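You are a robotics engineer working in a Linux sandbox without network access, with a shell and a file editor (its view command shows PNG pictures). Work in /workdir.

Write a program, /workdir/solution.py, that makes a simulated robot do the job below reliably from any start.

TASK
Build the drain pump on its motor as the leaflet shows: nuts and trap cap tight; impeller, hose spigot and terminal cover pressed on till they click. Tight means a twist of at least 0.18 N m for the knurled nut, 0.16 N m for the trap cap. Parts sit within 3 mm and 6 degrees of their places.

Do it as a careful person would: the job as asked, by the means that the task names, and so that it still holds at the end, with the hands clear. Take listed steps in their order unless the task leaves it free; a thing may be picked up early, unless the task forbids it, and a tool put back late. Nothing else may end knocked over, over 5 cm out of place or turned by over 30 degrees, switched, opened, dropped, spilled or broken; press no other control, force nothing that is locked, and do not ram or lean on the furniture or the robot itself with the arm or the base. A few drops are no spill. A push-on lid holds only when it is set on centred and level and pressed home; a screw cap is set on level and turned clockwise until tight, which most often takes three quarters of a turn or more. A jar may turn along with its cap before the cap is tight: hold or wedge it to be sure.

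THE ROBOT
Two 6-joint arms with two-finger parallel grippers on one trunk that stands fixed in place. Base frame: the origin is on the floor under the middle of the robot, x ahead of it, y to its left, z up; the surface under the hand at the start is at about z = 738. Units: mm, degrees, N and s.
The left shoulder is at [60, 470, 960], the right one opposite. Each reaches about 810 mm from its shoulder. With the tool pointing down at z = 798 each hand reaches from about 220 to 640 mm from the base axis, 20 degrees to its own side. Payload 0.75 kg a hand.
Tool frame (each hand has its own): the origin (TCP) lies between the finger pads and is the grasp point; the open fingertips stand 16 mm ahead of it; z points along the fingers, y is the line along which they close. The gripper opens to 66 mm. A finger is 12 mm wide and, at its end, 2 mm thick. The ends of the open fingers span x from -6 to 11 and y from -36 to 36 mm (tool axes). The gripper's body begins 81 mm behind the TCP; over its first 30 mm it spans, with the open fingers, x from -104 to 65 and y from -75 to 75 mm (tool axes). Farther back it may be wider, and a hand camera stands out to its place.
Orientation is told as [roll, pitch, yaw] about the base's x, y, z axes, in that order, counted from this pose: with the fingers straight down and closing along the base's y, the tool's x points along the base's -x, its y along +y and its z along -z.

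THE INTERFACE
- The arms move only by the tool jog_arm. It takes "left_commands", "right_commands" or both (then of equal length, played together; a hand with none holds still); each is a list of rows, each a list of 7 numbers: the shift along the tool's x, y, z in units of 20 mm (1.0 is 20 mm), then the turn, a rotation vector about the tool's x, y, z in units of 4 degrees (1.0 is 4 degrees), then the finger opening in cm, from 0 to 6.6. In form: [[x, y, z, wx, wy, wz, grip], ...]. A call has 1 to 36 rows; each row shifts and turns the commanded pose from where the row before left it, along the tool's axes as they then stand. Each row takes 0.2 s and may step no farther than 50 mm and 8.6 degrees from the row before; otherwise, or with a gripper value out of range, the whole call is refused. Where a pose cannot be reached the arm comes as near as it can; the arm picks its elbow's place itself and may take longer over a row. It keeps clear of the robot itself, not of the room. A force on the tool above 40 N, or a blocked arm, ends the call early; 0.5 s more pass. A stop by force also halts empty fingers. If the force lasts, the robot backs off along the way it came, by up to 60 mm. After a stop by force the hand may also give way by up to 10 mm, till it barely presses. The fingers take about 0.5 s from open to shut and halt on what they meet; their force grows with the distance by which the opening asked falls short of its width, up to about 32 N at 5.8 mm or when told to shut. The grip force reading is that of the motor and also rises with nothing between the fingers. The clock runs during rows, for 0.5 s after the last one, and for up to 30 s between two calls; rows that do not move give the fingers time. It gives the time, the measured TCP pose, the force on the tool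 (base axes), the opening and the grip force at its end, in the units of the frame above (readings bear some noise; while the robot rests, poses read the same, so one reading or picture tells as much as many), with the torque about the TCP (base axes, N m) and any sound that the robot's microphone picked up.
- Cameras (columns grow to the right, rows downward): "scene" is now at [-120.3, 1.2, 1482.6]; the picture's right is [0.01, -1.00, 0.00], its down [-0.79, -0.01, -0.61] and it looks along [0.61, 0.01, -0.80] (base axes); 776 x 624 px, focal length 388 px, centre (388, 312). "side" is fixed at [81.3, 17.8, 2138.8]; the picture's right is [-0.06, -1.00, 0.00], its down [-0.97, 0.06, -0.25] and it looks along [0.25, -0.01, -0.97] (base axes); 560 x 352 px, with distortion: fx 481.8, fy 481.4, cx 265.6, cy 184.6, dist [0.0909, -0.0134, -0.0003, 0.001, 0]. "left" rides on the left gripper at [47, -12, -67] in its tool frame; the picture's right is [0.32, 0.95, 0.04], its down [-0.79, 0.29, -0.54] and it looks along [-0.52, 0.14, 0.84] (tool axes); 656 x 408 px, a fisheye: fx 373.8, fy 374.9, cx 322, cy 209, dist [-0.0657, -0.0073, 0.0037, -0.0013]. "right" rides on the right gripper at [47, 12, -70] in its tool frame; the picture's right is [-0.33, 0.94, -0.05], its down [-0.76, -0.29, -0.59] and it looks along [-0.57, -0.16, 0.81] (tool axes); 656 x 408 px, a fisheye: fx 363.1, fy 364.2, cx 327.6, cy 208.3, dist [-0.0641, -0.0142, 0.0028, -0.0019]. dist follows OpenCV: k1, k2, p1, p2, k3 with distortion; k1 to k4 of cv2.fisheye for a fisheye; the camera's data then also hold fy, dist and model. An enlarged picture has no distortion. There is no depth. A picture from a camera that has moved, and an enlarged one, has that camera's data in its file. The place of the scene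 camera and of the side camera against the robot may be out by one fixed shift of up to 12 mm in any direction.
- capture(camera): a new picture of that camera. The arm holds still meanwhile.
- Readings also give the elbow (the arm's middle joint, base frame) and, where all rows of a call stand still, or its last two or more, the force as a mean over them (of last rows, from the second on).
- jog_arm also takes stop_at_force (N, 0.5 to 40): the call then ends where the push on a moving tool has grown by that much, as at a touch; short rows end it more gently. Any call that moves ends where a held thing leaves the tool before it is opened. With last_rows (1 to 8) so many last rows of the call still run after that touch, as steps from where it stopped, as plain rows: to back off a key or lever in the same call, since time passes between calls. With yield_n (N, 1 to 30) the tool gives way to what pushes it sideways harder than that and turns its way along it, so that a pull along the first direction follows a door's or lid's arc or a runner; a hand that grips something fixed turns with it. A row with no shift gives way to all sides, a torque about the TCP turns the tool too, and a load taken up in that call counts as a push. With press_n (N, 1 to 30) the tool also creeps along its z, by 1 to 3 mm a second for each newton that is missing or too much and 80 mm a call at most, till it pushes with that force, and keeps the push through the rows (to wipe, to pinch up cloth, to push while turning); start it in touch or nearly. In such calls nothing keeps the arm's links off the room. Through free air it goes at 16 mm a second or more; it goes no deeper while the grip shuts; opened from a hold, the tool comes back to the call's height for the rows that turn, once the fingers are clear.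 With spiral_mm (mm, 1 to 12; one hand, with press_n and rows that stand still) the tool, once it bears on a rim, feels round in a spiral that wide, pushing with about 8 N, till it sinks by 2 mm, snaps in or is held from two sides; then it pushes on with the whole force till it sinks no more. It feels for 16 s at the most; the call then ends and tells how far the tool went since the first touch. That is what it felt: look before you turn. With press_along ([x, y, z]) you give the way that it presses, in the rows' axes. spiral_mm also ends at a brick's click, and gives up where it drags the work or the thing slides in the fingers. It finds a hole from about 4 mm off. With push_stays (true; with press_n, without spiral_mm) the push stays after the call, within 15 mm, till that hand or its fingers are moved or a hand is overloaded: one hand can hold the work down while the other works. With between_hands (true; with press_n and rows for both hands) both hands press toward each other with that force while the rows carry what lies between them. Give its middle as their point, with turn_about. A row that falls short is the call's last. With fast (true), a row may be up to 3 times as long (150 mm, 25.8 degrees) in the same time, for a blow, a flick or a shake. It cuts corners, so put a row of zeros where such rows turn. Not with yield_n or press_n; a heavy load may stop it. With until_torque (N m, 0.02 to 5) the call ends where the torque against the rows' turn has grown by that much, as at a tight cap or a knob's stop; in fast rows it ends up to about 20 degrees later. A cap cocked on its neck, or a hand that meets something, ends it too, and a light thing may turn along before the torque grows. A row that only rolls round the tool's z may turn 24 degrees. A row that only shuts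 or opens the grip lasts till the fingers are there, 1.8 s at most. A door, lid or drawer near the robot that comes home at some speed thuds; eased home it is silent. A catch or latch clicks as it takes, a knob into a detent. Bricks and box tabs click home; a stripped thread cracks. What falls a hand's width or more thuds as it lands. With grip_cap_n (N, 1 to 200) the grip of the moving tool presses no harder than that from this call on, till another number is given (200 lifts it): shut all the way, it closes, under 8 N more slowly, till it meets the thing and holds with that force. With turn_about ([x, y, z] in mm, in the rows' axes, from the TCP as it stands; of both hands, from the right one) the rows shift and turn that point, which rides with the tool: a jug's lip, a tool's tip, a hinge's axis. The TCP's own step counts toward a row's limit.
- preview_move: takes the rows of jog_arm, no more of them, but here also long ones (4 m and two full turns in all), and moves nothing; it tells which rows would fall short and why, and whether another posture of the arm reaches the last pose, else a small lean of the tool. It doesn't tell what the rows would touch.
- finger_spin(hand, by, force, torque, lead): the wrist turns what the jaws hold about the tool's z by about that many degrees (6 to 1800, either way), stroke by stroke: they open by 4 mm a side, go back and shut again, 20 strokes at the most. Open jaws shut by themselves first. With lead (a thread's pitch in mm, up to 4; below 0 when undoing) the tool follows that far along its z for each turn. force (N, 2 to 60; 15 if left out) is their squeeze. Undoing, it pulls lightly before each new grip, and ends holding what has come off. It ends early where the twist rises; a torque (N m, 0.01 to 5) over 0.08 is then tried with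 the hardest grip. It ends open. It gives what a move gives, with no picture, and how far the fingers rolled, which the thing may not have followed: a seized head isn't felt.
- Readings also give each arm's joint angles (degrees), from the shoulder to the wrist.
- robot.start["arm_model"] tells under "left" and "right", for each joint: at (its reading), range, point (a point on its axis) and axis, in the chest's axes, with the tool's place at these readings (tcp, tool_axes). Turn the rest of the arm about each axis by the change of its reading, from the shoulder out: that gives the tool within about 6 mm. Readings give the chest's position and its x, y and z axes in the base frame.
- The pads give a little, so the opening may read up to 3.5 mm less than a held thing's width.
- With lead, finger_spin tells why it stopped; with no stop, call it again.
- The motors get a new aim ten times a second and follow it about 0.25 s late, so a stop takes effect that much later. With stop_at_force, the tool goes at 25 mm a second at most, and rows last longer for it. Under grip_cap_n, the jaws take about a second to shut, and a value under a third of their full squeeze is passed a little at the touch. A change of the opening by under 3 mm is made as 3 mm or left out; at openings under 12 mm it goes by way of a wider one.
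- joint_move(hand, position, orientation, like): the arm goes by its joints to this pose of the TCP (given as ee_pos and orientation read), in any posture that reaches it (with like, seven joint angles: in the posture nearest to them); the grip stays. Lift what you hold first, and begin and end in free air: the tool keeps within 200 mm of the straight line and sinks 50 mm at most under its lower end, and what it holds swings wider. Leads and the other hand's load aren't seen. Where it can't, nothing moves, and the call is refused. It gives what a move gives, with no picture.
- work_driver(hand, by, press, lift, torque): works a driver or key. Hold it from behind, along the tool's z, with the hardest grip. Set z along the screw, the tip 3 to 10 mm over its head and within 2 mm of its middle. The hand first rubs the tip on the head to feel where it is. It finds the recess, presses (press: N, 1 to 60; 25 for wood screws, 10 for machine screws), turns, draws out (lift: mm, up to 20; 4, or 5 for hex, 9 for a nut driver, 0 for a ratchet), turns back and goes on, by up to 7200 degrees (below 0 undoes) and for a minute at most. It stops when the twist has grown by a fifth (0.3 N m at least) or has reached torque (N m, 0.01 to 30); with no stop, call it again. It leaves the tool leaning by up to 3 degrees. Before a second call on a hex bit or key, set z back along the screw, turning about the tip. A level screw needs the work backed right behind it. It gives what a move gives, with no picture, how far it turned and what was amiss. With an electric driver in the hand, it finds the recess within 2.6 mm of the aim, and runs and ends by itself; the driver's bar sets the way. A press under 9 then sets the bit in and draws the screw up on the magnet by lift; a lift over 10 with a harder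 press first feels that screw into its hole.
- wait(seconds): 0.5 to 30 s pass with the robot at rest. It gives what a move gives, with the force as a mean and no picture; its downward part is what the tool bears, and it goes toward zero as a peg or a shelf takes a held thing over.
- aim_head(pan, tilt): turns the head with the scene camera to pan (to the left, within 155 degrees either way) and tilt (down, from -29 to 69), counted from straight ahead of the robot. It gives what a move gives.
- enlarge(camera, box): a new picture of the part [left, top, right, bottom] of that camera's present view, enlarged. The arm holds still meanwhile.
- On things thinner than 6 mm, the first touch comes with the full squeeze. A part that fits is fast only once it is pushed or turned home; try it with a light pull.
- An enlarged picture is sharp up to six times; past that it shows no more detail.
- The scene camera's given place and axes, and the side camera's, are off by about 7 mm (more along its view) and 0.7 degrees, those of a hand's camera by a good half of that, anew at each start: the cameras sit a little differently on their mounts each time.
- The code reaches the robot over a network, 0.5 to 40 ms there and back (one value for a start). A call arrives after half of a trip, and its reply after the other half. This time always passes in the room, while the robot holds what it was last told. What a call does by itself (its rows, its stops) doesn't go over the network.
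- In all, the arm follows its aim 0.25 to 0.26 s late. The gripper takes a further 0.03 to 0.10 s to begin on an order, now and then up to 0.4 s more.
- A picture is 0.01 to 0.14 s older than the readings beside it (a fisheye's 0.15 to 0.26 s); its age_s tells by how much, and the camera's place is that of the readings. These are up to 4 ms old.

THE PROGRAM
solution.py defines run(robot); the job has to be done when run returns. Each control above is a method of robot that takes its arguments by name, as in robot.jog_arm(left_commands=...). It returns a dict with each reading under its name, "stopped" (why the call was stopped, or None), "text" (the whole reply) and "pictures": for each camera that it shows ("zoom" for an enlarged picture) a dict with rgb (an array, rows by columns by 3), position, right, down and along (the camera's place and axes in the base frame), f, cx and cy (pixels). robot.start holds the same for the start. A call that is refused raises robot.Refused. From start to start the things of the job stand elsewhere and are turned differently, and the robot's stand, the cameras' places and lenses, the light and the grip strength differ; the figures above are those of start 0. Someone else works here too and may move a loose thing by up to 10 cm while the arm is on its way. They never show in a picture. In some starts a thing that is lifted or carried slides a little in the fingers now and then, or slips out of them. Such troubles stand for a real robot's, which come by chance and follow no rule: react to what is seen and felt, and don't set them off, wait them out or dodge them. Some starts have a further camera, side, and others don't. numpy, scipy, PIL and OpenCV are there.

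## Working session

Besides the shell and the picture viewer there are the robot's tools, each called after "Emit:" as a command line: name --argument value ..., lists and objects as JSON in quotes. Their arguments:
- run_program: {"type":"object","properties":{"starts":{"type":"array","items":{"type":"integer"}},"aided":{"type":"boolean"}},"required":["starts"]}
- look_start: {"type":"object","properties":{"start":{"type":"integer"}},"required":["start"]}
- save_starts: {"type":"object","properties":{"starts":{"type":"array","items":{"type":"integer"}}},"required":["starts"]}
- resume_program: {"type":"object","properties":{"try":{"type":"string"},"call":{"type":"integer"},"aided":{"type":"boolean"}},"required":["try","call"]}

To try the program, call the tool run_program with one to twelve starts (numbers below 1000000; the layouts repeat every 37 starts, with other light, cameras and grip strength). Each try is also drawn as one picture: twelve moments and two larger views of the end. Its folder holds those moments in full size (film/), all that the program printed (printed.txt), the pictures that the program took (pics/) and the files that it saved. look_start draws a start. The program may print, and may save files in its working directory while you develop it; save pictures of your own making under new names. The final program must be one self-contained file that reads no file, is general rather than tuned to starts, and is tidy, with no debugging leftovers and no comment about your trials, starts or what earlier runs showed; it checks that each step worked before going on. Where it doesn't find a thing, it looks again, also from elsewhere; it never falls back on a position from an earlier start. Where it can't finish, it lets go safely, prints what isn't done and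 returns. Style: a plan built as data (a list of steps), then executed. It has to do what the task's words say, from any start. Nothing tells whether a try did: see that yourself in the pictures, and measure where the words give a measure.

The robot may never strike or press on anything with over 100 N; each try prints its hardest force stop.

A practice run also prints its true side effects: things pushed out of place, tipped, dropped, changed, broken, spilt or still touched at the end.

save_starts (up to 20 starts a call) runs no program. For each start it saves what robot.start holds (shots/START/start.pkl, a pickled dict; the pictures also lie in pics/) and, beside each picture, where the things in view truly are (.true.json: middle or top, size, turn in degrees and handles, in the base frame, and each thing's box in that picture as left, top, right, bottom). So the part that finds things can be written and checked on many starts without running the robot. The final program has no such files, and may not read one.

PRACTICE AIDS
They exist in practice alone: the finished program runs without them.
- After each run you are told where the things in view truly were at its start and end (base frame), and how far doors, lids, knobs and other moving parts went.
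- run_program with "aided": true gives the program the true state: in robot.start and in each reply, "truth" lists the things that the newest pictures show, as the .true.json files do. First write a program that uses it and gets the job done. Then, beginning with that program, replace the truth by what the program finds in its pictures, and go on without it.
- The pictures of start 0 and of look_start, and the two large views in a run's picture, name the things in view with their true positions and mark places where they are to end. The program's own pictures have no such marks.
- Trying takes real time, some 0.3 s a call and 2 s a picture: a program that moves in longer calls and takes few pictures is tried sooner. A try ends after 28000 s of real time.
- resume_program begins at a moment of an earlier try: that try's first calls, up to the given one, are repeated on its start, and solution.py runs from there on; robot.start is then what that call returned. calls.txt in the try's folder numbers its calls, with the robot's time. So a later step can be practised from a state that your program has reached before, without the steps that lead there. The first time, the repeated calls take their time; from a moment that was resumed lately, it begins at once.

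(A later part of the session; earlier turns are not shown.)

```bash
cd /workdir && cat src/h_plan.py src/f_arm.py
```

```text
# ---------------------------------------------------------------- choosing holds and ways

Hold = namedtuple("Hold", "arm lean yaw grip")
Pull = namedtuple("Pull", "cost hold post stage goal swept in_the_way")
YAWS = range(0, 360, 15)
UPRIGHT_REACH, POST_GRIP = 562, Grip(69, 13.8)
PLATE = np.array(list(itertools.product(np.linspace(-75, 75, 11), np.linspace(-105, 80, 13), [0])))
LEANS = (0, 15, 28, 34, 40, 46, 52)
CARRY_LEANS = (*LEANS, 62, 75, 90, 105, 118, 128, 134, 140, 146, 160, 180, -40, -90, -140)


class Planner:
    def __init__(self, bench, arms):
        self.bench, self.arms, self.tried = bench, arms, []

    def grasp(self, hold):
        """The tool's pose in the frame of the part that it holds."""
        grip, side, scale = hold.grip, hold.arm.sign, self.bench.scale
        axes = rot(-X * side * grip.cant * DEG) @ rot(-Y * hold.lean * DEG) @ FINGERS_DOWN
        pinch = pose((0, side * grip.aside * scale, (grip.height - 6) * scale + 6), axes)
        return upright((0, 0, 0), hold.yaw * DEG) @ pinch @ pose(-PINCH - grip.ahead * X)

    def width(self, kind, hold):
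        return self.bench.scale * (36 if kind.model is COVER and 45 < hold.yaw % 180 < 135 else hold.grip.width)

    def effort(self, arm, tool, opening, obstacles):
        """How awkward this pose is for the arm; infinite where it is out of reach or blocked."""
        wrist = tool[:3, 3] - HAND_LENGTH * tool[:3, 2] - arm.shoulder
        span = max(norm(wrist), norm(wrist + 30 * Z))
        if tool[2, 2] > -0.5 or abs(tool[2, 1]) > 0.55 or not 150 < span < 594:
            return math.inf
        q = inverse(tool, arm.shoulder) - arm.zeros()
        if (q < JOINT_LOW + JOINT_MARGIN).any() or (q > JOINT_HIGH - JOINT_MARGIN).any() or q[4] < 15 * DEG or abs(q[3]) > 110 * DEG:
            return math.inf
        room = min(hand_room(apply(inv(tool), obstacles), opening), apply(tool, HAND_CORNERS)[:, 2].min() - self.bench.top)
        if tool[0, 3] < 340:
            # The robot keeps its hands off its own stand by its readings, not by their true place.
            room = min(room, hand_room(apply(inv(forward(q, arm.shoulder)), STAND), Arm.WIDE) - 8)
        if room < 1.5 or apply(tool, 14 * Z)[2] - abs(tool[2, 1]) * opening / 2 < self.bench.top + 1:
            return math.inf
        return 30 / room + max(0, span - 560) / 25 + (q[5] / 2) ** 4 + 3 * (1 + tool[2, 2]) + 6 * abs(tool[2, 1]) + 0.15 / q[4] ** 2

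    def holds(self, kind, where, grip, leans, obstacles, yaws=None):
        """All ways of holding a part at this pose, with their efforts."""
        obstacles = obstacles[np.hypot(*(obstacles - where[:3, 3])[:, :2].T) < 260]
        yaws = yaws or (YAWS[::6] if kind.model is COVER else YAWS)
        options = {}
        arms = [arm for arm in self.arms if norm((where[:3, 3] - arm.shoulder)[:2]) < 790]
        leans = [lean for lean in leans if abs(abs(lean) - tilt(where)) < 60]
        for arm, lean, yaw in itertools.product(arms, leans, yaws):
            hold = Hold(arm, lean, yaw, grip)
            tool = where @ self.grasp(hold)
            effort = self.effort(arm, tool, min(self.width(kind, hold) + 8, Arm.WIDE), obstacles)
            if effort < math.inf:
                # A grip that has been tried before at this place did not get the part away.
                options[hold] = effort + sum((0.4 + 1.3 * tool[:3, 1] @ old[:3, 1]) ** 2 for old in self.tried if norm((tool - old)[:3, 3]) < 20)
        return options

    @staticmethod
    def matches(first, second, period=0):
        """(effort, hold, hold) for the best way of going from each first hold to a second one."""
        def key(hold):
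            return hold.arm, hold.lean, hold.yaw % period if period else 0, round(hold.grip.cant / 90)

        best = {key(hold): hold for hold in sorted(second, key=second.get, reverse=True)}
        return [(effort + second[best[key(hold)]], hold, best[key(hold)]) for hold, effort in first.items() if key(hold) in best]

    def spots(self, thing, obstacles):
        """Free places on the table: the roomiest in each zone of the arms' reach, and many more."""
        grid = self.bench.ground[(np.abs(self.bench.ground - (425, 0)) < (175, 500)).all(1)]
        room = cKDTree(obstacles[:, :2]).query(grid)[0] - max(thing.kind.model.radius, 22) * self.bench.scale
        for other in self.bench.things:
            if other is not thing:
                outline = cv2.convexHull(other.cloud()[:, :2].astype(np.float32))
                near = np.flatnonzero(np.hypot(*(grid - other.middle()[:2]).T) < other.kind.model.radius)
                room[[i for i in near if cv2.pointPolygonTest(outline, tuple(grid[i]), False) > 0]] = 0
        merit = np.minimum(room, 60) - 0.03 * np.hypot(*(grid - thing.middle()[:2]).T)
        far = [np.hypot(*(grid - arm.shoulder[:2]).T) for arm in self.arms]
        found = {}
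        for (own, other), (near, reach) in itertools.product((far, far[::-1]), [(560, 560), (560, 650), (560, 700), (650, 650), (470, 2000)]):
            fits = np.flatnonzero((own < near) & (own > 330) & (other < reach) & (room > 14))
            if len(fits):
                found[fits[merit[fits].argmax()]] = True
        more = []
        for i in np.argsort(np.maximum(*far) - 4 * np.minimum(room, 35)):
            if room[i] > 8 and len(more) < 45 and np.hypot(*(grid[more] - grid[i]).T).min(initial=99) > 40:
                more.append(i)
        return grid[list(found)], grid[more]

    def resting(self, thing, spot, axes):
        where = pose((*spot, 0), axes) @ pose(-Z * thing.kind.model.height / 2)
        return shifted(where, Z * (self.bench.top - thing.cloud(where)[:, 2].min()))

    def carry_holds(self, kind, where, obstacles):
        """All ways of holding a part at this pose to move it over the table."""
        holds = self.holds(kind, where, kind.waist, CARRY_LEANS, obstacles)
        if kind.model is COVER:
            askew = self.holds(kind, where, kind.waist, LEANS, obstacles, [*YAWS[1::6], *YAWS[5::6]])
            holds.update({hold: effort + 4.5 for hold, effort in askew.items()})
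        if abs(tilt(where) - 90) < 10 and kind.model.height < 55 and not kind.model.lines:
            for cant in (-90, 90):
                ends = self.holds(kind, where, kind.waist._replace(height=kind.model.height / 2, width=kind.model.height, cant=cant), (0,), obstacles)
                holds.update({hold: effort + 6 for hold, effort in ends.items()})
        return holds

    def first_hop(self, thing, remaining, keep_out=None):
        """The first of the fewest moves over the table after which the part stands well.
        remaining(pose) is the effort left from such a pose. Gives the hold, and the pose and hold to set it down."""
        kind, obstacles = thing.kind, self.bench.obstacles(thing)
        picks, period = self.carry_holds(kind, thing.pose(), obstacles), kind.period
        best, more = self.spots(thing, obstacles if keep_out is None else np.vstack([obstacles, keep_out]))
        standing = [rot(Z * yaw * DEG) for yaw in range(0, period or 1, 30)]
        lying = [rot(Z * yaw * DEG) @ rot(Y * 90 * DEG) for yaw in (45, 135, 225, 315) if tilt(thing.pose()) > 20]
        stops, efforts = [], []
        for spots, postures in ((best, standing), (more, standing), (best, lying)) if picks else ():
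            for spot, axes in itertools.product(spots, postures):
                where = self.resting(thing, spot, axes)
                stops.append((where, {hold: effort for hold, effort in self.carry_holds(kind, where, obstacles).items() if effort < 8}))
                efforts.append(remaining(where) if tilt(axes) < 20 or keep_out is not None else math.inf)
            for _ in range(3):
                onward = {}
                for (where, holds), rest in zip(stops, efforts):
                    for hold, effort in holds.items():
                        if effort + rest < onward.get(hold, (math.inf,))[0]:
                            onward[hold] = effort + rest, where
                totals = {hold: effort for hold, (effort, _) in onward.items()}
                efforts = [min([rest] + [8 + match[0] for match in self.matches(holds, totals, period)]) for (_, holds), rest in zip(stops, efforts)]
            ways = self.matches(picks, totals, period)
            if ways:
                _, pick, place = min(ways, key=lambda way: way[0])
                return pick, onward[place][1], place
        raise Trouble(f"no way to move the {kind.name}")

    def overhang(self, where):
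        """How far the base plate stands out over the table's edge, with the motor at this pose."""
        return cKDTree(self.bench.ground).query(apply(where, PLATE * self.bench.scale)[:, :2])[0].max() - 42

    def shortfall(self, where, sites):
        """How far the worst of these sites lies beyond an upright hand's reach, with the motor at this pose."""
        def distance(arm, site):
            out = (apply(where, np.array([*site, 0]) * self.bench.scale) - arm.shoulder)[:2]
            # The wrist cannot turn its camera straight outward, so the hand leans out over a cover on the far side.
            return norm(out) + spare * (site == AXIS) + 62 * (site == TERMINALS and unit(out) @ where[:2, 1] < -0.91)

        # As far as the table's edge allows, the axis keeps well inside, which leaves room to pass parts between the hands.
        spare = np.clip(24 - 4 * self.overhang(where), 0, 62)
        return max(min(distance(arm, site) for arm in self.arms) for site in set(sites)) - UPRIGHT_REACH

    def pull(self, sites):
        """The best way to draw the motor by a post toward a shoulder until these sites are within reach."""
        bench, motor, pulls = self.bench, self.bench.motor, []
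        loose = [thing for thing in bench.things if thing.loose]
        fixed = bench.obstacles(*[thing for thing in loose if thing.kind.waist])
        for arm, stud in itertools.product(self.arms, STUDS):
            post, poses = pose(np.array([*stud, 0]) * bench.scale), [motor.pose()]
            foot = (poses[0] @ post)[:3, 3]
            way = unit((arm.shoulder - foot) * (1, 1, 0))
            while len(poses) < 34 and self.shortfall(poses[-1], sites) > -8:
                balance = apply(poses[-1], -20 * Y)
                poses.append(shifted(turned(poses[-1], np.cross((poses[-1] @ post)[:3, 3] - balance, way) * 8e-4, balance), 10 * way))
            holds = self.holds(motor.kind, poses[0] @ post, POST_GRIP, LEANS, fixed[np.hypot(*(fixed - foot)[:, :2].T) > 8.5])
            efforts, stages = {}, {}
            for hold in (hold for hold in holds if hold.arm is arm and (foot - poses[0][:3, 3]) @ way > -47):
                # The post creeps out of fingers that close across the pull, so these draw it a short way only.
                tool = poses[0] @ post @ self.grasp(hold)
                across = abs(np.cross(way, tool[:3, 1])[2])
                count = sum(norm(rotvec(inv(poses[0]) @ where)) < 28 * DEG for where in poses[:16 if across < 0.55 else 7])
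                stages[hold] = [shifted(tool, 10 * i * way) for i in range(count)]
                swung = motor.cloud(poses[count - 1])[np.hypot(*(MOTOR.cloud[:, :2] - stud).T) > 8.5]
                efforts[hold] = holds[hold] + 15 * across ** 2 + self.effort(arm, stages[hold][-1], 22, np.vstack([swung, bench.obstacles(*bench.things)]))
            if min(efforts.values(), default=math.inf) < math.inf:
                hold, swept = min(efforts, key=efforts.get), np.vstack([apply(where, PLATE * bench.scale) for where in poses[::-2]])
                room = {thing: cKDTree(swept[:, :2]).query(thing.cloud()[:, :2])[0] for thing in loose}
                hands = [inv(tool) for tool in stages[hold][::-2]]
                ahead = [thing for thing in loose if (thing.middle() - motor.middle()) @ way > 0]
                in_the_way = [thing for thing in ahead if thing.kind.waist
                              and min(room[thing].min() - 18, *(hand_room(apply(hand, thing.cloud()), 40) - 10 for hand in hands)) < 0]
                rubbing = sum(np.mean(room[thing] < 12) ** 0.5 for thing in ahead if not thing.kind.waist)
                cost = (10 * len(poses) + 4 * efforts[hold] + 1.5 * norm(rotvec(inv(poses[0]) @ poses[-1])) / DEG + 0.25 * max(0, self.overhang(poses[-1]) + 8) ** 2
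                        + sum(20 + 1.2 * thing.kind.model.radius for thing in in_the_way) + 1500 * rubbing)
                pulls.append(Pull(cost, hold, post, poses[len(stages[hold]) - 1], poses[-1], swept, in_the_way))
        if not pulls:
            raise Trouble("the motor is out of reach")
        return min(pulls, key=lambda pull: pull.cost)

    def way(self, arm, target, load=None):
        """Joint readings up, across at a clear height and down to the target."""
        start, obstacles = arm.pose(), self.bench.obstacles(load)
        tree = cKDTree(obstacles)
        carried = apply(inv(start), load.cloud()[::3]) if load else np.array([PINCH])
        for height in self.bench.top + np.arange(70, 400, 30):
            up, over = arm.raised(start, height), arm.raised(target, height)
            rise, first, fall = arm.line(start, up), arm.line(over, over)[0], arm.line(over, target, 25.0)
            count = int(max(norm((over - up)[:3, 3]) / 36, np.abs(first - rise[-1]).max() / (7 * DEG))) + 1
            across = [rise[-1] + (first - rise[-1]) * i / count for i in range(count + 1)]
            if all(hand_room(apply(inv(tool), obstacles), arm.WIDE) > 24 and tree.query(apply(tool, carried), distance_upper_bound=26)[0].min() > 26
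                   and apply(tool, carried)[:, 2].min() > self.bench.top + 35 for tool in map(arm.pose, across)):
                break
        return rise + across + fall


# ---------------------------------------------------------------- one arm

class Trouble(Exception):
    """A move or a check did not come out as it should."""


class Slip(Trouble):
    """A held thing has left the fingers."""


class Arm:
    """Drives one hand to true poses, allowing for the arm's errors and its joints' friction."""
    # joint zeros, joint gains, sag, link lengths, shoulder shift, shoulder tilt
    ERRORS = np.r_[np.array([1.5, 1.5, 1.5, 3, 2, 2]) * DEG, [0.007] * 6, [0.6 * DEG] * 2, 1.5, 1.5, 1.5, [3.0] * 3, [0.4 * DEG] * 2]
    SLACK = np.r_[[0.35] * 3, [0.08 * DEG] * 3]
    STIFFNESS = np.array([43.0, 125, 160, 12, 42, 9]) * 1000    # N mm per radian
    FRICTION = np.array([0.13, 1.25, 0.52, 0.12, 0.28, 0.2]) * DEG
    SAG = np.array([0, -1.5, -0.45, 0, 0, 0]) * DEG
    WIDE = 66.0

    def __init__(self, robot, belief, side):
        self.robot, self.belief, self.side = robot, belief, side
        self.sign = 1 if side == "left" else -1
        self.shoulder = np.add(robot.start["chest position"], robot.start["arm_model"][side]["point"][1])
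        self.parking = pose((280, 500 * self.sign, 1070), FINGERS_DOWN)
        self.keys = [(side, "errors"), (side, "slack"), (side, "mount")]
        for key, deviation in zip(self.keys, (self.ERRORS, self.SLACK, np.r_[[3.5] * 3, [0.3 * DEG] * 3])):
            belief.reset(key, 0, deviation)
        self.q, self.opening, self.holding, self.sounds, self.trim = None, self.WIDE, 0.0, "", np.zeros((2, 6))
        self.read(robot.start)
        self.aimed(self.q + self.band(self.q).mean(0))
        self.lens = robot.start["pictures"][side]
        self.bracket = inv(forward(self.q, self.shoulder)) @ View(self.lens).told

    def read(self, reply):
        side = self.side
        axes = Rotation.from_euler("xyz", reply[side + "_orientation"], degrees=True).as_matrix() @ FINGERS_DOWN
        q = inverse(pose(reply[side + "_ee_pos"], axes), self.shoulder)
        joints = np.delete(reply[side + "_joint angles"], 2) * DEG * [-self.sign, 1, 1, -self.sign, 1, -self.sign]
        q = joints if q is None or np.abs(q - joints).max() > 0.5 * DEG else q
        if self.q is not None:
            self.belief.fade(self.keys[1], math.exp(-0.05 - norm(q - self.q) / (25 * DEG)), self.SLACK)
        self.q, self.reply, self.width = q, reply, reply[side + "_width"]
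        self.sounds += reply.get("heard") or ""

    def aimed(self, q, adrift=True):
        """Notes the joint angles that the robot aims at; while it is adrift they are a guess."""
        self.aim, self.sent, self.adrift = q, forward(q, self.shoulder), adrift

    def pose(self, q=None):
        """The true pose of the tool at these joint readings."""
        q = self.q if q is None else q
        zeros, gains, sag, longer, shift, tilt = np.split(self.belief[self.keys[0]], [6, 12, 14, 17, 20])
        true = q + zeros + gains * (q - (0, 0.5, 1.2, 0, 1.5, 0))
        true[1:3] += sag * (self.load(q)[1:3] - 1)
        result = turned(forward(true, self.shoulder + shift, longer), (*tilt, 0), self.shoulder)
        return result @ twist(self.belief[self.keys[1]])

    def zeros(self):
        return self.belief[self.keys[0]][:6]

    def mount(self):
        return self.bracket @ twist(self.belief[self.keys[2]])

    def camera(self):
        return self.pose() @ self.mount()

    def joints_for(self, target, give=0.0):
        """The joint readings that put the tool truly at this pose, or None. A joint may end at its limit, `give` short."""
        aim = shifted(target, -self.belief[self.keys[0]][17:20])
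        for _ in range(4):
            q = inverse(aim, self.shoulder)
            if q is None:
                return None
            q = q - self.zeros()
            miss = target @ inv(self.pose(q))
            aim = miss @ aim
            if norm(apply(miss, target[:3, 3]) - target[:3, 3]) < 0.02:
                break
        return q.clip(JOINT_LOW, JOINT_HIGH) if (q > JOINT_LOW - give).all() and (q < JOINT_HIGH + give).all() else None

    def raised(self, tool, height):
        """This pose at no less than that height, drawn in if it would be out of reach."""
        tool = shifted(tool, Z * max(0.0, height - tool[2, 3]))
        wrist = tool[:3, 3] - HAND_LENGTH * tool[:3, 2] - self.shoulder
        return shifted(tool, -toward(heading(wrist)) * max(0.0, norm(wrist[:2]) - math.sqrt(max(596 ** 2 - wrist[2] ** 2, 0))))

    @staticmethod
    def load(q):
        """Weight borne by each joint, as a share of that with the arm well out."""
        forearm = math.sin(q[1] + q[2])
        return np.array([1, 0.75 * math.sin(q[1] + 0.2) + 0.46 * forearm, forearm, 1, 1, 1])

    def band(self, q):
        """How far the command leads each joint when it turns down and when it turns up."""
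        load = self.load(q)
        return self.trim + self.SAG * load + np.outer((-1, 1), self.FRICTION * (0.42 + 0.58 * load))

    def strain(self, q, force):
        """The joints' deflection under a force at the fingertips."""
        wrench = np.r_[force, np.cross(16 * self.pose(q)[:3, 2], force)]
        return jacobian(q + self.zeros(), self.shoulder).T @ wrench / self.STIFFNESS

    def call(self, rows, **options):
        rows = [[*map(float, row / np.repeat([20, 4], 3)), self.opening / 10] for row in rows]
        self.read(self.robot.jog_arm(**{self.side + "_commands": rows}, **options))
        if self.reply["stopped"]:
            self.aimed(self.q)
            raise (Slip if "left the tool" in self.reply["stopped"] else Trouble)(f"the {self.side} arm was {self.reply['stopped']}")

    def home(self):
        """Goes to the parking place by its joints, after which the commanded pose is known exactly."""
        self.read(self.robot.joint_move(hand=self.side, position=self.parking[:3, 3].tolist(), orientation=[0, 0, 0]))
        self.aimed(inverse(self.parking, self.shoulder), adrift=False)

    def torque(self):
        """The torque that resists a clockwise roll."""
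        return -float(self.reply[self.side + "_torque"] @ forward(self.q, self.shoulder)[:3, 2])

    def grip(self, opening, squeeze=200):
        self.opening = float(np.clip(opening, 0, self.WIDE))
        self.call(np.zeros((2, 6)), grip_cap_n=squeeze)

    def command(self, aims):
        """Sends joint commands as rows. The robot takes rows to 0.1 mm and 0.01 degrees, so each
        row makes up for the rounding of the one before."""
        rows, aims = [], list(aims)
        while aims:
            way, step = aims[0] - self.aim, untwist(inv(self.sent) @ forward(aims[0], self.shoulder))
            count = max(norm(step[:3]) / 46, norm(step[3:]) / (8.2 * DEG), np.abs(way).max() / (12 * DEG))
            if not way[:5].any():
                step[:5], count = 0, abs(way[5]) / (23 * DEG)
            if count > 1:
                aims[:1] = [self.aim + way * share for share in np.linspace(0, 1, int(count) + 2)[1:]]
                continue
            rows.append(np.r_[step[:3].round(1), (step[3:] / DEG).round(2)])
            self.aim, self.sent = aims.pop(0), self.sent @ twist(rows[-1] * np.repeat([1, DEG], 3))
            if len(rows) == 36 or not aims:
                self.call(rows)
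                rows = []

    def roll(self, by):
        """Turns the last joint alone by so many degrees."""
        self.command([self.aim + (0, 0, 0, 0, 0, by * DEG)])

    def shake(self, by=16):
        """Rolls to and fro, which sheds rubber that is barely held or clings to a finger."""
        self.command([self.aim + (0, 0, 0, 0, 0, way * by * DEG) for way in (1, -1, 1, -1, 1, -1, 0)])

    def follow(self, path, push=None):
        """Leads the joints along a path of readings; push (N) builds up along it."""
        aims, at, lead = [], self.q, np.clip(self.aim - self.q, *self.band(self.q))
        for i, q in enumerate(path):
            low, high = self.band(q)
            moving = np.abs(q - at) > 0.05 * DEG
            lead = np.where(moving, np.where(q > at, high, low), lead)
            at = np.where(moving, q, at)
            aims.append(q + lead)
            if push is not None:
                strain = self.strain(q, np.broadcast_to(push, (len(path), 3))[i])
                aims[-1] = q + strain + np.where(moving, lead, np.clip(lead + 2 * strain, low, high))
        self.command(aims)

    def line(self, start, target, step=40.0):
        """Joint readings along the straight way between two true poses."""
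        shift, turn = target[:3, 3] - start[:3, 3], rotvec(target[:3, :3] @ start[:3, :3].T)
        count = int(max(norm(shift) / step, norm(turn) / (7 * DEG))) + 1
        path = [self.joints_for(pose(start[:3, 3] + share * shift, rot(share * turn) @ start[:3, :3]), 20 * DEG)
                for share in np.arange(1, count + 1) / count]
        if any(q is None for q in path):
            raise Trouble("the way is out of reach")
        return path

    def move(self, target, step=15.0, push=None):
        self.follow(self.line(self.pose(), target, step), push)

    def lift(self, by, step=10.0):
        self.move(self.raised(self.pose(), self.pose()[2, 3] + by), step)

    def press(self, force):
        self.follow([self.q] * 2, -force * Z)

    def relax(self):
        """Takes the push out of the joints without moving them."""
        slack = self.q + self.band(self.q).mean(0)
        self.command([(self.aim + slack) / 2, slack])

    def settle(self, target, within, point=PINCH):
        """Backs off upward and comes in again until a point of the tool rests over its place.
        The joints stick and slip, so every approach ends a little differently."""
        back = np.array([-0.35, -0.7, -0.9, 1.0, 1.6, -1.2]) * DEG
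        q = self.line(target, target)[0]
        for attempt in range(9):
            miss = apply(self.pose(), point) - apply(target, point)
            if norm(miss * (1, 1, 0.35)) < within * (1 + 0.12 * attempt) and norm(rotvec(inv(target) @ self.pose())) < 1.2 * within * DEG:
                break
            self.follow([q + back * share for share in (1, 1, 0.6, 0.3, 0.1, 0)])
            gap = np.clip(q - self.q, -DEG, DEG)
            self.trim[(back < 0) * 1, range(6)] += gap * np.where(np.abs(gap) > 0.3 * np.abs(back), 0.6, 0.3)
            self.trim = np.clip(self.trim, -0.7 * DEG, 0.7 * DEG)
        log("  settle", attempt, miss, self.trim[(back < 0) * 1, range(6)] / DEG)  # dev

    def look(self, point, half_angle):
        """An enlarged picture round a point, with the fingers masked out."""
        self.read(self.robot.wait(seconds=0.5))
        x, y, z = apply(inv(self.camera()), point)
        bent = math.atan2(math.hypot(x, y), z) / max(math.hypot(x, y), 1e-6) * self.lens["f"]
        rows, columns = self.lens["rgb"].shape[:2]
        half = half_angle * DEG * self.lens["f"]
        u, v = np.clip(self.lens["cx"] + bent * x, half, columns - half), np.clip(self.lens["cy"] + bent * y, 20, rows - 20)
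        box = [int(u - half), int(v - 20), int(u + half), int(v + 20)]
        view = View(self.robot.enlarge(camera=self.side, box=box)["pictures"]["zoom"])
        outlines = [[(8.8, -0.5, 16.6), (-1.9, -0.5, 16.6), (8.8, 3.2, 16.6), (-28, 7, -56), (18.6, 25, -34), (10, 7, -50), (0, 30, -50)],
                    [(19, 8, -34), (19.5, 28, -34), (21, 30, -39), (21, 30, -46), (20, 8, -44), (0, 8, -56), (0, 44, -56)]]
        for side, outline in itertools.product((-1, 1), outlines):
            corners = apply(inv(self.mount()), [(x, side * (self.width / 2 + y), z) for x, y, z in outline])
            cv2.fillConvexPoly(view.free, cv2.convexHull(view.project(corners).clip(-9000, 9000).astype(np.int32)), 0)
        return view
```

```bash
cd /workdir && cat src/c_parts.py src/d_kin.py src/g_world.py
```

```text
# ---------------------------------------------------------------- the pump, at its nominal size

STUDS = [tuple(60 * toward(angle * DEG)[:2]) for angle in (90, -35, 215)]
AXIS, OUTLET, TERMINALS = (0, 0), tuple(62 * toward(28 * DEG)[:2]), (0, -72.2)


def turned_part(*outline):
    return Model([(0, 0, outline)])


@functools.lru_cache(maxsize=None)
def squeezed_seal(dent, inner=7.3, outer=16.2, height=15):
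    """The shaft seal when it is pressed in from both sides along y, so that it bulges along x."""
    def radius(round_radius, angle):
        return round_radius + dent * (0.45 * math.cos(angle) ** 2 - math.sin(angle) ** 2)

    angles = np.linspace(0, 2 * math.pi, 25)
    rims = [[radius(r, a) * toward(a) + z * Z for a in angles] for r in (inner, outer) for z in (0.4, height - 0.4)]
    return Model(blockers=[(radius(inner, a) + 0.5, radius(outer, a) - 0.7, -outer / 8, outer / 8, 0.4, height - 0.4, a) for a in angles[1:]],
                 lines=[pair for rim in rims for pair in zip(rim, rim[1:])])


MOTOR = Model(
    [(0, 0, [(24, 6), (24, 46.6), (37, 46.6), (37, 54), (23.9, 54), (23.9, 56.8), (17.4, 56.8), (17, 45), (11, 45), (11, 12)])]
    + [(x, y, [(6.9, 6), (6.9, 90.3), (3, 90.3), (3, 114), (2.2, 115), (0, 115)]) for x, y in STUDS],
    [(-75, 75, -105, 80, 5.5, 6, 0), (-24.2, 24.2, -90, -56, 42, 45.7, 0), (-14.2, 14.2, -79.3, -65, 45.7, 51.4, 0),
     (-44, 44, -90.4, -88.6, 6, 44.2, 0), (-44, 44, -45.3, -43.5, 6, 44.2, 0),
     (4, 10, -72.5, -71.9, 51.4, 60.8, 0), (-10, -4, -72.5, -71.9, 51.4, 60.8, 0)]
    + [(30, 68.5, -8.5, 8.5, 47, 53.7, heading(stud)) for stud in STUDS],
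    [(-40, 40, -88, -46, 7, 42, 0), (-31, 31, -44, 12, 14, 35, 0), (-28, 28, -95, -90, 14, 35, 0)])
HOUSING = Model(
    [(0, 0, [(29.5, 0), (37, 0), (37, 46), (35, 48), (28, 48), (28, 64), (24, 64), (24, 75), (23, 76), (20.4, 76),
             (18.9, 74.5), (18.9, 42.4), (11.6, 42.4), (11.6, 40), (29.5, 40), (29.5, 0)]),
     (*OUTLET, [(0, 16), (16.6, 16), (16.6, 38), (13, 38), (13, 52.5), (12, 53.6), (10.6, 53.6), (9.4, 52.4), (9.4, 34), (0, 34)])]
    + [(x, y, [(3.7, 36), (10.6, 36), (10.6, 48), (3.7, 48), (3.7, 36)]) for x, y in STUDS],
    [(33, 54, -4.9, 4.9, 36.4, 47.6, heading(stud)) for stud in STUDS],
    [(33, 50, -8, 8, 18, 36, heading(OUTLET))])
ROTOR = turned_part((0, 0), (8, 0), (9.9, 2), (9.9, 32.3), (9.2, 33), (6.5, 33), (6.5, 53.9), (5.3, 55.1), (3, 55.1),
                    (3, 63.3), (2.2, 64.2), (0, 64.2))
SEAL = turned_part((6.9, 0), (15.4, 0), (16.4, 1), (16.4, 14), (15.4, 15), (8.15, 15), (6.9, 13.75), (6.9, 0))
IMPELLER = Model([(0, 0, [(0, 0), (8, 0), (8, 20.5), (6.5, 22), (0, 22)])],
                 [(7, 22, -1.45, 1.45, 0.1, 11.8, yaw * DEG) for yaw in (45, 135, 225, 315)])
GASKET = turned_part((25, 0), (28.2, 0), (28.95, 0.8), (28.95, 7.4), (28.35, 8), (25.75, 8), (25, 7.2), (25, 0))
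RUBBER = (GASKET, SEAL)
NUT = turned_part((3.25, 0), (7, 0), (7, 5.2), (12.4, 5.2), (12.4, 14.95), (11.35, 16), (3.25, 16), (3.25, 0))
VALVE = turned_part((0, 0), (8, 0), (8.95, 1), (8.95, 20), (8.95, 22.5), (6, 26), (0, 26))
SPIGOT = turned_part((14.5, 0), (16.5, 0), (16.5, 29), (14.4, 31), (11.1, 31), (11.1, 51), (10, 52), (7.8, 52), (7.8, 27),
                     (13.4, 27), (13.4, 1.2), (14.5, 0))
STRAINER = turned_part((0, 0), (16.5, 0), (18.55, 1.6), (18.55, 39.4), (17.95, 40), (15.45, 40), (15.45, 3), (0, 3))
CAP = turned_part((0, 26), (24.5, 26), (24.5, 0), (27.95, 0), (27.95, 27.9), (26.95, 29), (0, 29))
COVER = Model([], [(-17.9, 17.9, -10.9, 10.9, 0.1, 17, 0), (-17.7, 17.7, -10.7, 10.7, 12, 19.8, 0), (-14.7, 14.7, -7.7, 7.7, 0.1, 3, 0)],
              lines=[((x, y, 0), (x, y, 17)) for x in (-15, 15) for y in (-10.9, 10.9)])
BLOCK = Model([(0, 0, [(11, 20.02), (11, 3)])], [(-30, 30, -30, 30, 0, 20, 0)])

WOOD, BLACK, PALE, BLUE, GREEN, RED, YELLOW, UNSEEN = range(8)
# A grip is across the part's axis, which crosses the pads `ahead` of the tool's z. Rubber is held by a `dent`
# of so many mm. A cant of 90 degrees takes the part by its ends. A ring is taken by its wall, `aside` of its axis.
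Grip = namedtuple("Grip", "height width ahead dent cant aside", defaults=(3.0, 0, 0, 0))
# paint: a colour, then (colour, normal, offset) for what lies beyond a plane;
# postures: (tilt, spin) in degrees in which it can lie, the usual one first;
# period: the turn in degrees after which it fits again, 0 for any turn;
# pinch: the grip to fit the part with; waist: the grip to carry it with; squeeze in N
Kind = namedtuple("Kind", "name model paint postures period pinch waist squeeze", defaults=(None, None, 200))
UP, SIDE, OVER = (0, 0), (90, 0), (180, 0)
KINDS = {kind.name: kind for kind in [
    Kind("motor", MOTOR, [BLACK, (RED, -Y, 46), (PALE, -Z, -6.1)], [UP], 360),
    Kind("housing", HOUSING, [PALE], [UP], 360, Grip(75.3, 48), Grip(75.3, 48), 30),
    Kind("magnet rotor", ROTOR, [BLACK, (PALE, Z, 33.1)], [UP, SIDE], 0, Grip(50, 13), Grip(28, 20), 15),
    Kind("shaft seal", SEAL, [BLUE], [UP, SIDE], 0, Grip(13, 33, 3, 3.8), Grip(11, 33, 3, 3.8), 10),
    Kind("impeller", IMPELLER, [PALE], [UP, SIDE, (135, 0)], 90, Grip(19.5, 16), Grip(20, 16), 30),
    Kind("gasket ring", GASKET, [RED], [UP], 0, Grip(7, 4, 3, 1.8, 14, 27), Grip(7, 4, 3, 1.8, 0, 27)),
    Kind("knurled nut", NUT, [BLACK], [UP, SIDE, OVER], 0, Grip(12.5, 25, 0), Grip(12.5, 25), 30),
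    Kind("check valve", VALVE, [RED, (BLACK, Z, 20)], [UP, SIDE, OVER], 0, Grip(22, 18), Grip(16, 18), 12),
    Kind("hose spigot", SPIGOT, [PALE], [SIDE, UP, OVER], 0, Grip(40, 22), Grip(21, 33), 30),
    Kind("coin strainer", STRAINER, [GREEN], [UP, SIDE, OVER], 0, Grip(36, 37), Grip(28, 37), 12),
    Kind("trap cap", CAP, [BLACK], [UP, SIDE, OVER], 0, Grip(16, 56, 0), Grip(16, 56), 25),
    Kind("terminal cover", COVER, [YELLOW], [UP, SIDE, (90, 90), OVER], 180, Grip(14, 22), Grip(12, 22), 25),
    Kind("rotor block", BLOCK, [WOOD], [UP, SIDE, OVER], 90),
]}


# ---------------------------------------------------------------- the hand, in the tool's frame

# rail, hand camera, body with the spare camera mount, wrist: (x0, x1, half width, z0, z1)
HAND_BOXES = [(-30, 24, 77, -110, -79), (20, 64, 26, -92, -67), (-118, 24, 29, -150, -98), (-42, 42, 42, -240, -150)]
HAND_CORNERS = np.array([(x, y, z1) for x0, x1, half, _, z1 in HAND_BOXES for x in (x0, x1) for y in (-half, half)])
PINCH = 10.0 * Z


def finger_edges(width):
    """The edges of both fingers that stand out in a hand camera's picture, in the tool's frame."""
    edges = [((-1.27, -0.07, 16), (-15.71, 3.96, -24)), ((8.61, 3.52, 14), (14.25, 15.76, -14)), ((8.21, -0.07, 16), (-1.27, -0.07, 16))]
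    return Model(lines=[[(x, side * (width / 2 + y), z) for x, y, z in edge] for edge in edges for side in (-1, 1)])


def hand_room(points, opening):
    """How near a hand comes to any of these points of its tool frame; negative where it meets them."""
    x, y, z = points[:, 0], np.abs(points[:, 1]), points[:, 2]
    back = np.clip(16 - z, 0, 75)
    solids = [(x - 8.5 - 0.25 * back, -1.5 - 0.4 * back - x, y - opening / 2 - np.minimum(2.5 + 0.44 * back, 30), z - 16, -81 - z)]
    solids += [(x0 - x, x - x1, y - half, z0 - z, z - z1) for x0, x1, half, z0, z1 in HAND_BOXES]
    room = 200.0
    for gaps in solids:
        gaps = np.array(gaps)
        room = (np.linalg.norm(np.maximum(gaps, 0), axis=0) + np.minimum(gaps.max(0), 0)).min(initial=room)
    return room


# ---------------------------------------------------------------- arm kinematics

UPPER_ARM, FOREARM, HAND_LENGTH = (59.55, 300.0), 300.0, 199.8
TOOL_AXES = np.array([[0.0, 0, 1], [0, 1, 0], [-1, 0, 0]])
FINGERS_DOWN = np.diag([-1.0, 1, -1])
JOINT_LOW = np.array([-170, -98, 14, -170, -100, -172]) * DEG
JOINT_HIGH = np.array([170, 69.5, 173, 170, 122, 172]) * DEG
JOINT_MARGIN = np.array([8, 2, 8, 8, 8, 6]) * DEG


def forward(q, shoulder, longer=(0, 0, 0)):
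    r = rot(Z * q[0]) @ rot(Y * q[1])
    elbow = shoulder + r @ (UPPER_ARM[0], 0, UPPER_ARM[1] + longer[0])
    r = r @ rot(Y * (q[2] - 90 * DEG))
    wrist = elbow + r[:, 0] * (FOREARM + longer[1])
    r = r @ rot(X * q[3]) @ rot(Y * q[4]) @ rot(X * q[5])
    return pose(wrist + r[:, 0] * (HAND_LENGTH + longer[2]), r @ TOOL_AXES)


def inverse(tool, shoulder):
    """Joint angles with the elbow up and the wrist unflipped, or None out of reach."""
    x, y, z = tool[:3, 3] - HAND_LENGTH * tool[:3, 2] - shoulder
    upper, span = math.hypot(*UPPER_ARM), math.sqrt(x * x + y * y + z * z)
    if not 60 < span < upper + FOREARM:
        return None
    bend, kink = math.acos((span ** 2 - upper ** 2 - FOREARM ** 2) / (2 * upper * FOREARM)), math.atan2(*UPPER_ARM)
    lean = math.atan2(math.hypot(x, y), z) - math.atan2(FOREARM * math.sin(bend), upper + FOREARM * math.cos(bend))
    q = [math.atan2(y, x), lean - kink, bend + kink]
    r = (rot(Z * q[0]) @ rot(Y * (q[1] + q[2] - 90 * DEG))).T @ tool[:3, :3] @ TOOL_AXES.T
    return np.array(q + [math.atan2(r[1, 0], -r[2, 0]), math.acos(np.clip(r[0, 0], -1, 1)), math.atan2(r[0, 1], r[0, 2])])


def jacobian(q, shoulder):
    """Shift (mm) and turn of the tool, in base axes, for a turn of each joint."""
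    here = forward(q, shoulder)
    moved = [forward(q + step, shoulder) for step in 1e-5 * np.eye(6)]
    return 1e5 * np.array([np.r_[t[:3, 3] - here[:3, 3], rotvec(t[:3, :3] @ here[:3, :3].T)] for t in moved]).T


# ---------------------------------------------------------------- the things on the bench

# Points on the robot's own stand: its front edge, and the turret under each shoulder.
STAND = np.array([(181, y, z) for y in range(-650, 651, 10) for z in (780, 805, 835)]
                 + [(60, y, z) + 76 * toward(angle * DEG) for y in (-470, 470) for z in (850, 880, 910) for angle in range(-90, 91, 9)])


class Thing:
    """A part that rides on the table, on a hand or on the motor. `step` is the one that fitted it,
    `origin` holds the poses of tool and part when it was last taken from the table."""
    step = origin = None

    def __init__(self, kind, bench):
        self.kind, self.bench, self.parent, self.anchor = kind, bench, None, None

    @property
    def keys(self):
        return [self] + self.parent.keys

    @property
    def model(self):
        if self.kind.model is SEAL and isinstance(self.parent, Arm):
            return squeezed_seal(round(self.kind.pinch.width - 0.3 - self.parent.width / self.bench.scale) / 2)
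        return self.kind.model

    @property
    def loose(self):
        return self.parent is self.bench and self is not self.bench.motor

    def put(self, parent, where, shifts, turns):
        """Notes a new pose, unsure by so many mm and degrees in the parent's axes."""
        self.parent, self.anchor = parent, inv(parent.pose()) @ where
        self.bench.belief.reset(self, 0, np.zeros(6))
        self.loosen(shifts, turns)

    def loosen(self, shifts, turns):
        self.bench.belief.loosen(self, np.r_[np.broadcast_to(shifts, 3), np.broadcast_to(turns, 3) * DEG])

    def pose(self):
        step = self.bench.belief[self]
        return self.parent.pose() @ pose(self.anchor[:3, 3] + step[:3], rot(step[3:]) @ self.anchor[:3, :3])

    def middle(self):
        return apply(self.pose(), Z * self.kind.model.height * self.bench.scale / 2)

    def cloud(self, where=None):
        return apply(self.pose() if where is None else where, self.kind.model.cloud * self.bench.scale)


class Bench:
    """The table and all that is known to stand on it."""
    keys = ["bench"]

    def __init__(self, belief):
        self.motor = Thing(KINDS["motor"], self)
        self.belief, self.things, self.fallen = belief, [self.motor], []
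        self.clutter, self.ground = np.zeros((0, 3)), np.zeros((0, 2))
        belief.reset("bench", [1.0, 738.0], [0.05, 7.0])

    @property
    def scale(self):
        return self.belief["bench"][0]

    @property
    def top(self):
        return self.belief["bench"][1]

    @property
    def doubt(self):
        """How unsure the size of a thing in a picture is, as a share."""
        return self.belief.deviation("bench")[0] + 0.01

    def pose(self):
        return pose(Z * self.top)

    def missing(self, kind):
        return (len(STUDS) if kind.model is NUT else 1) - sum(thing.kind is kind for thing in self.things)

    def nominal(self, where):
        return pose(where[:3, 3] / self.scale, where[:3, :3])

    def rest(self, thing, where, shift, turn):
        thing.put(self, where, (shift, shift, 0.15), (0.1, 0.1, turn))

    def obstacles(self, *but):
        """Points on everything that a hand has to keep clear of. A block on its edge tips at a touch, so it counts as larger."""
        things = [thing for thing in self.things if thing not in but]
        margin = [thing.cloud()[::2] + 6 * way for thing in things if thing.kind.model is BLOCK and tilt(thing.pose()) > 45 for way in (X, Y, -X, -Y, 2 * Z)]
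        return np.vstack([STAND, self.clutter, *margin] + [thing.cloud() for thing in things])

    def sighted(self, eye, thing):
        """A function that gives the thing's pose before this eye, and the keys of all that it depends on."""
        return lambda: self.nominal(inv(eye.camera()) @ thing.pose()), list(dict.fromkeys(eye.keys + thing.keys + self.keys))

    def match(self, eye, view, thing, search=True):
        """Fits a thing's model to a picture, near where it is thought to be."""
        (predict, keys), camera, model = self.sighted(eye, thing), inv(eye.camera()), thing.model
        sight = unit(apply(camera, thing.middle()))
        others = [(other.kind.model, self.nominal(camera @ other.pose())) for other in self.things if other is not thing
                  and norm(np.cross(sight, apply(camera, other.middle()))) < model.radius + other.kind.model.radius + 35]
        self.shown = others, predict()  # dev
        if model is GASKET: dump(view, thing, predict(), 1.3 * self.belief.spread(predict, keys), others, search)  # dev
        if model is GASKET and view.f > 4 * norm(predict()[:3, 3]):
            # The ring is never quite round, so it is matched at a third of a millimetre to the pixel.
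            view = view.only_red(3 * norm(predict()[:3, 3]))
        fit = (view.find if search else view.refine)(model, predict(), 1.3 * self.belief.spread(predict, keys), others)
        return view.refine(model, fit.pose, spread_about(pose(Z * model.height / 2), 2.0, 1.5), others, widths=(2.0, 1.1))

    def see(self, eye, view, thing, least=0.33, search=True):
        """Learns from a picture of a thing; False if it is not there."""
        fit, model = self.match(eye, view, thing, search), thing.kind.model
        seen = fit.support > least and fit.count > 25 and self.belief.update(
            *self.sighted(eye, thing), fit, max(model.radius, model.height / 3), 0.8 if model in RUBBER else 0.16)
        show(view, thing, fit, self.shown[0], seen, self.shown[1])  # dev
        return seen

    def see_among(self, eye, view, thing, guesses):
        """Sees a thing near whichever of these poses suits the picture best."""
        def support(where):
            thing.put(thing.parent, where, 3, 6)
            return self.match(eye, view, thing).support

        thing.put(thing.parent, max(guesses, key=support), 3, 6)
        return self.see(eye, view, thing)
```

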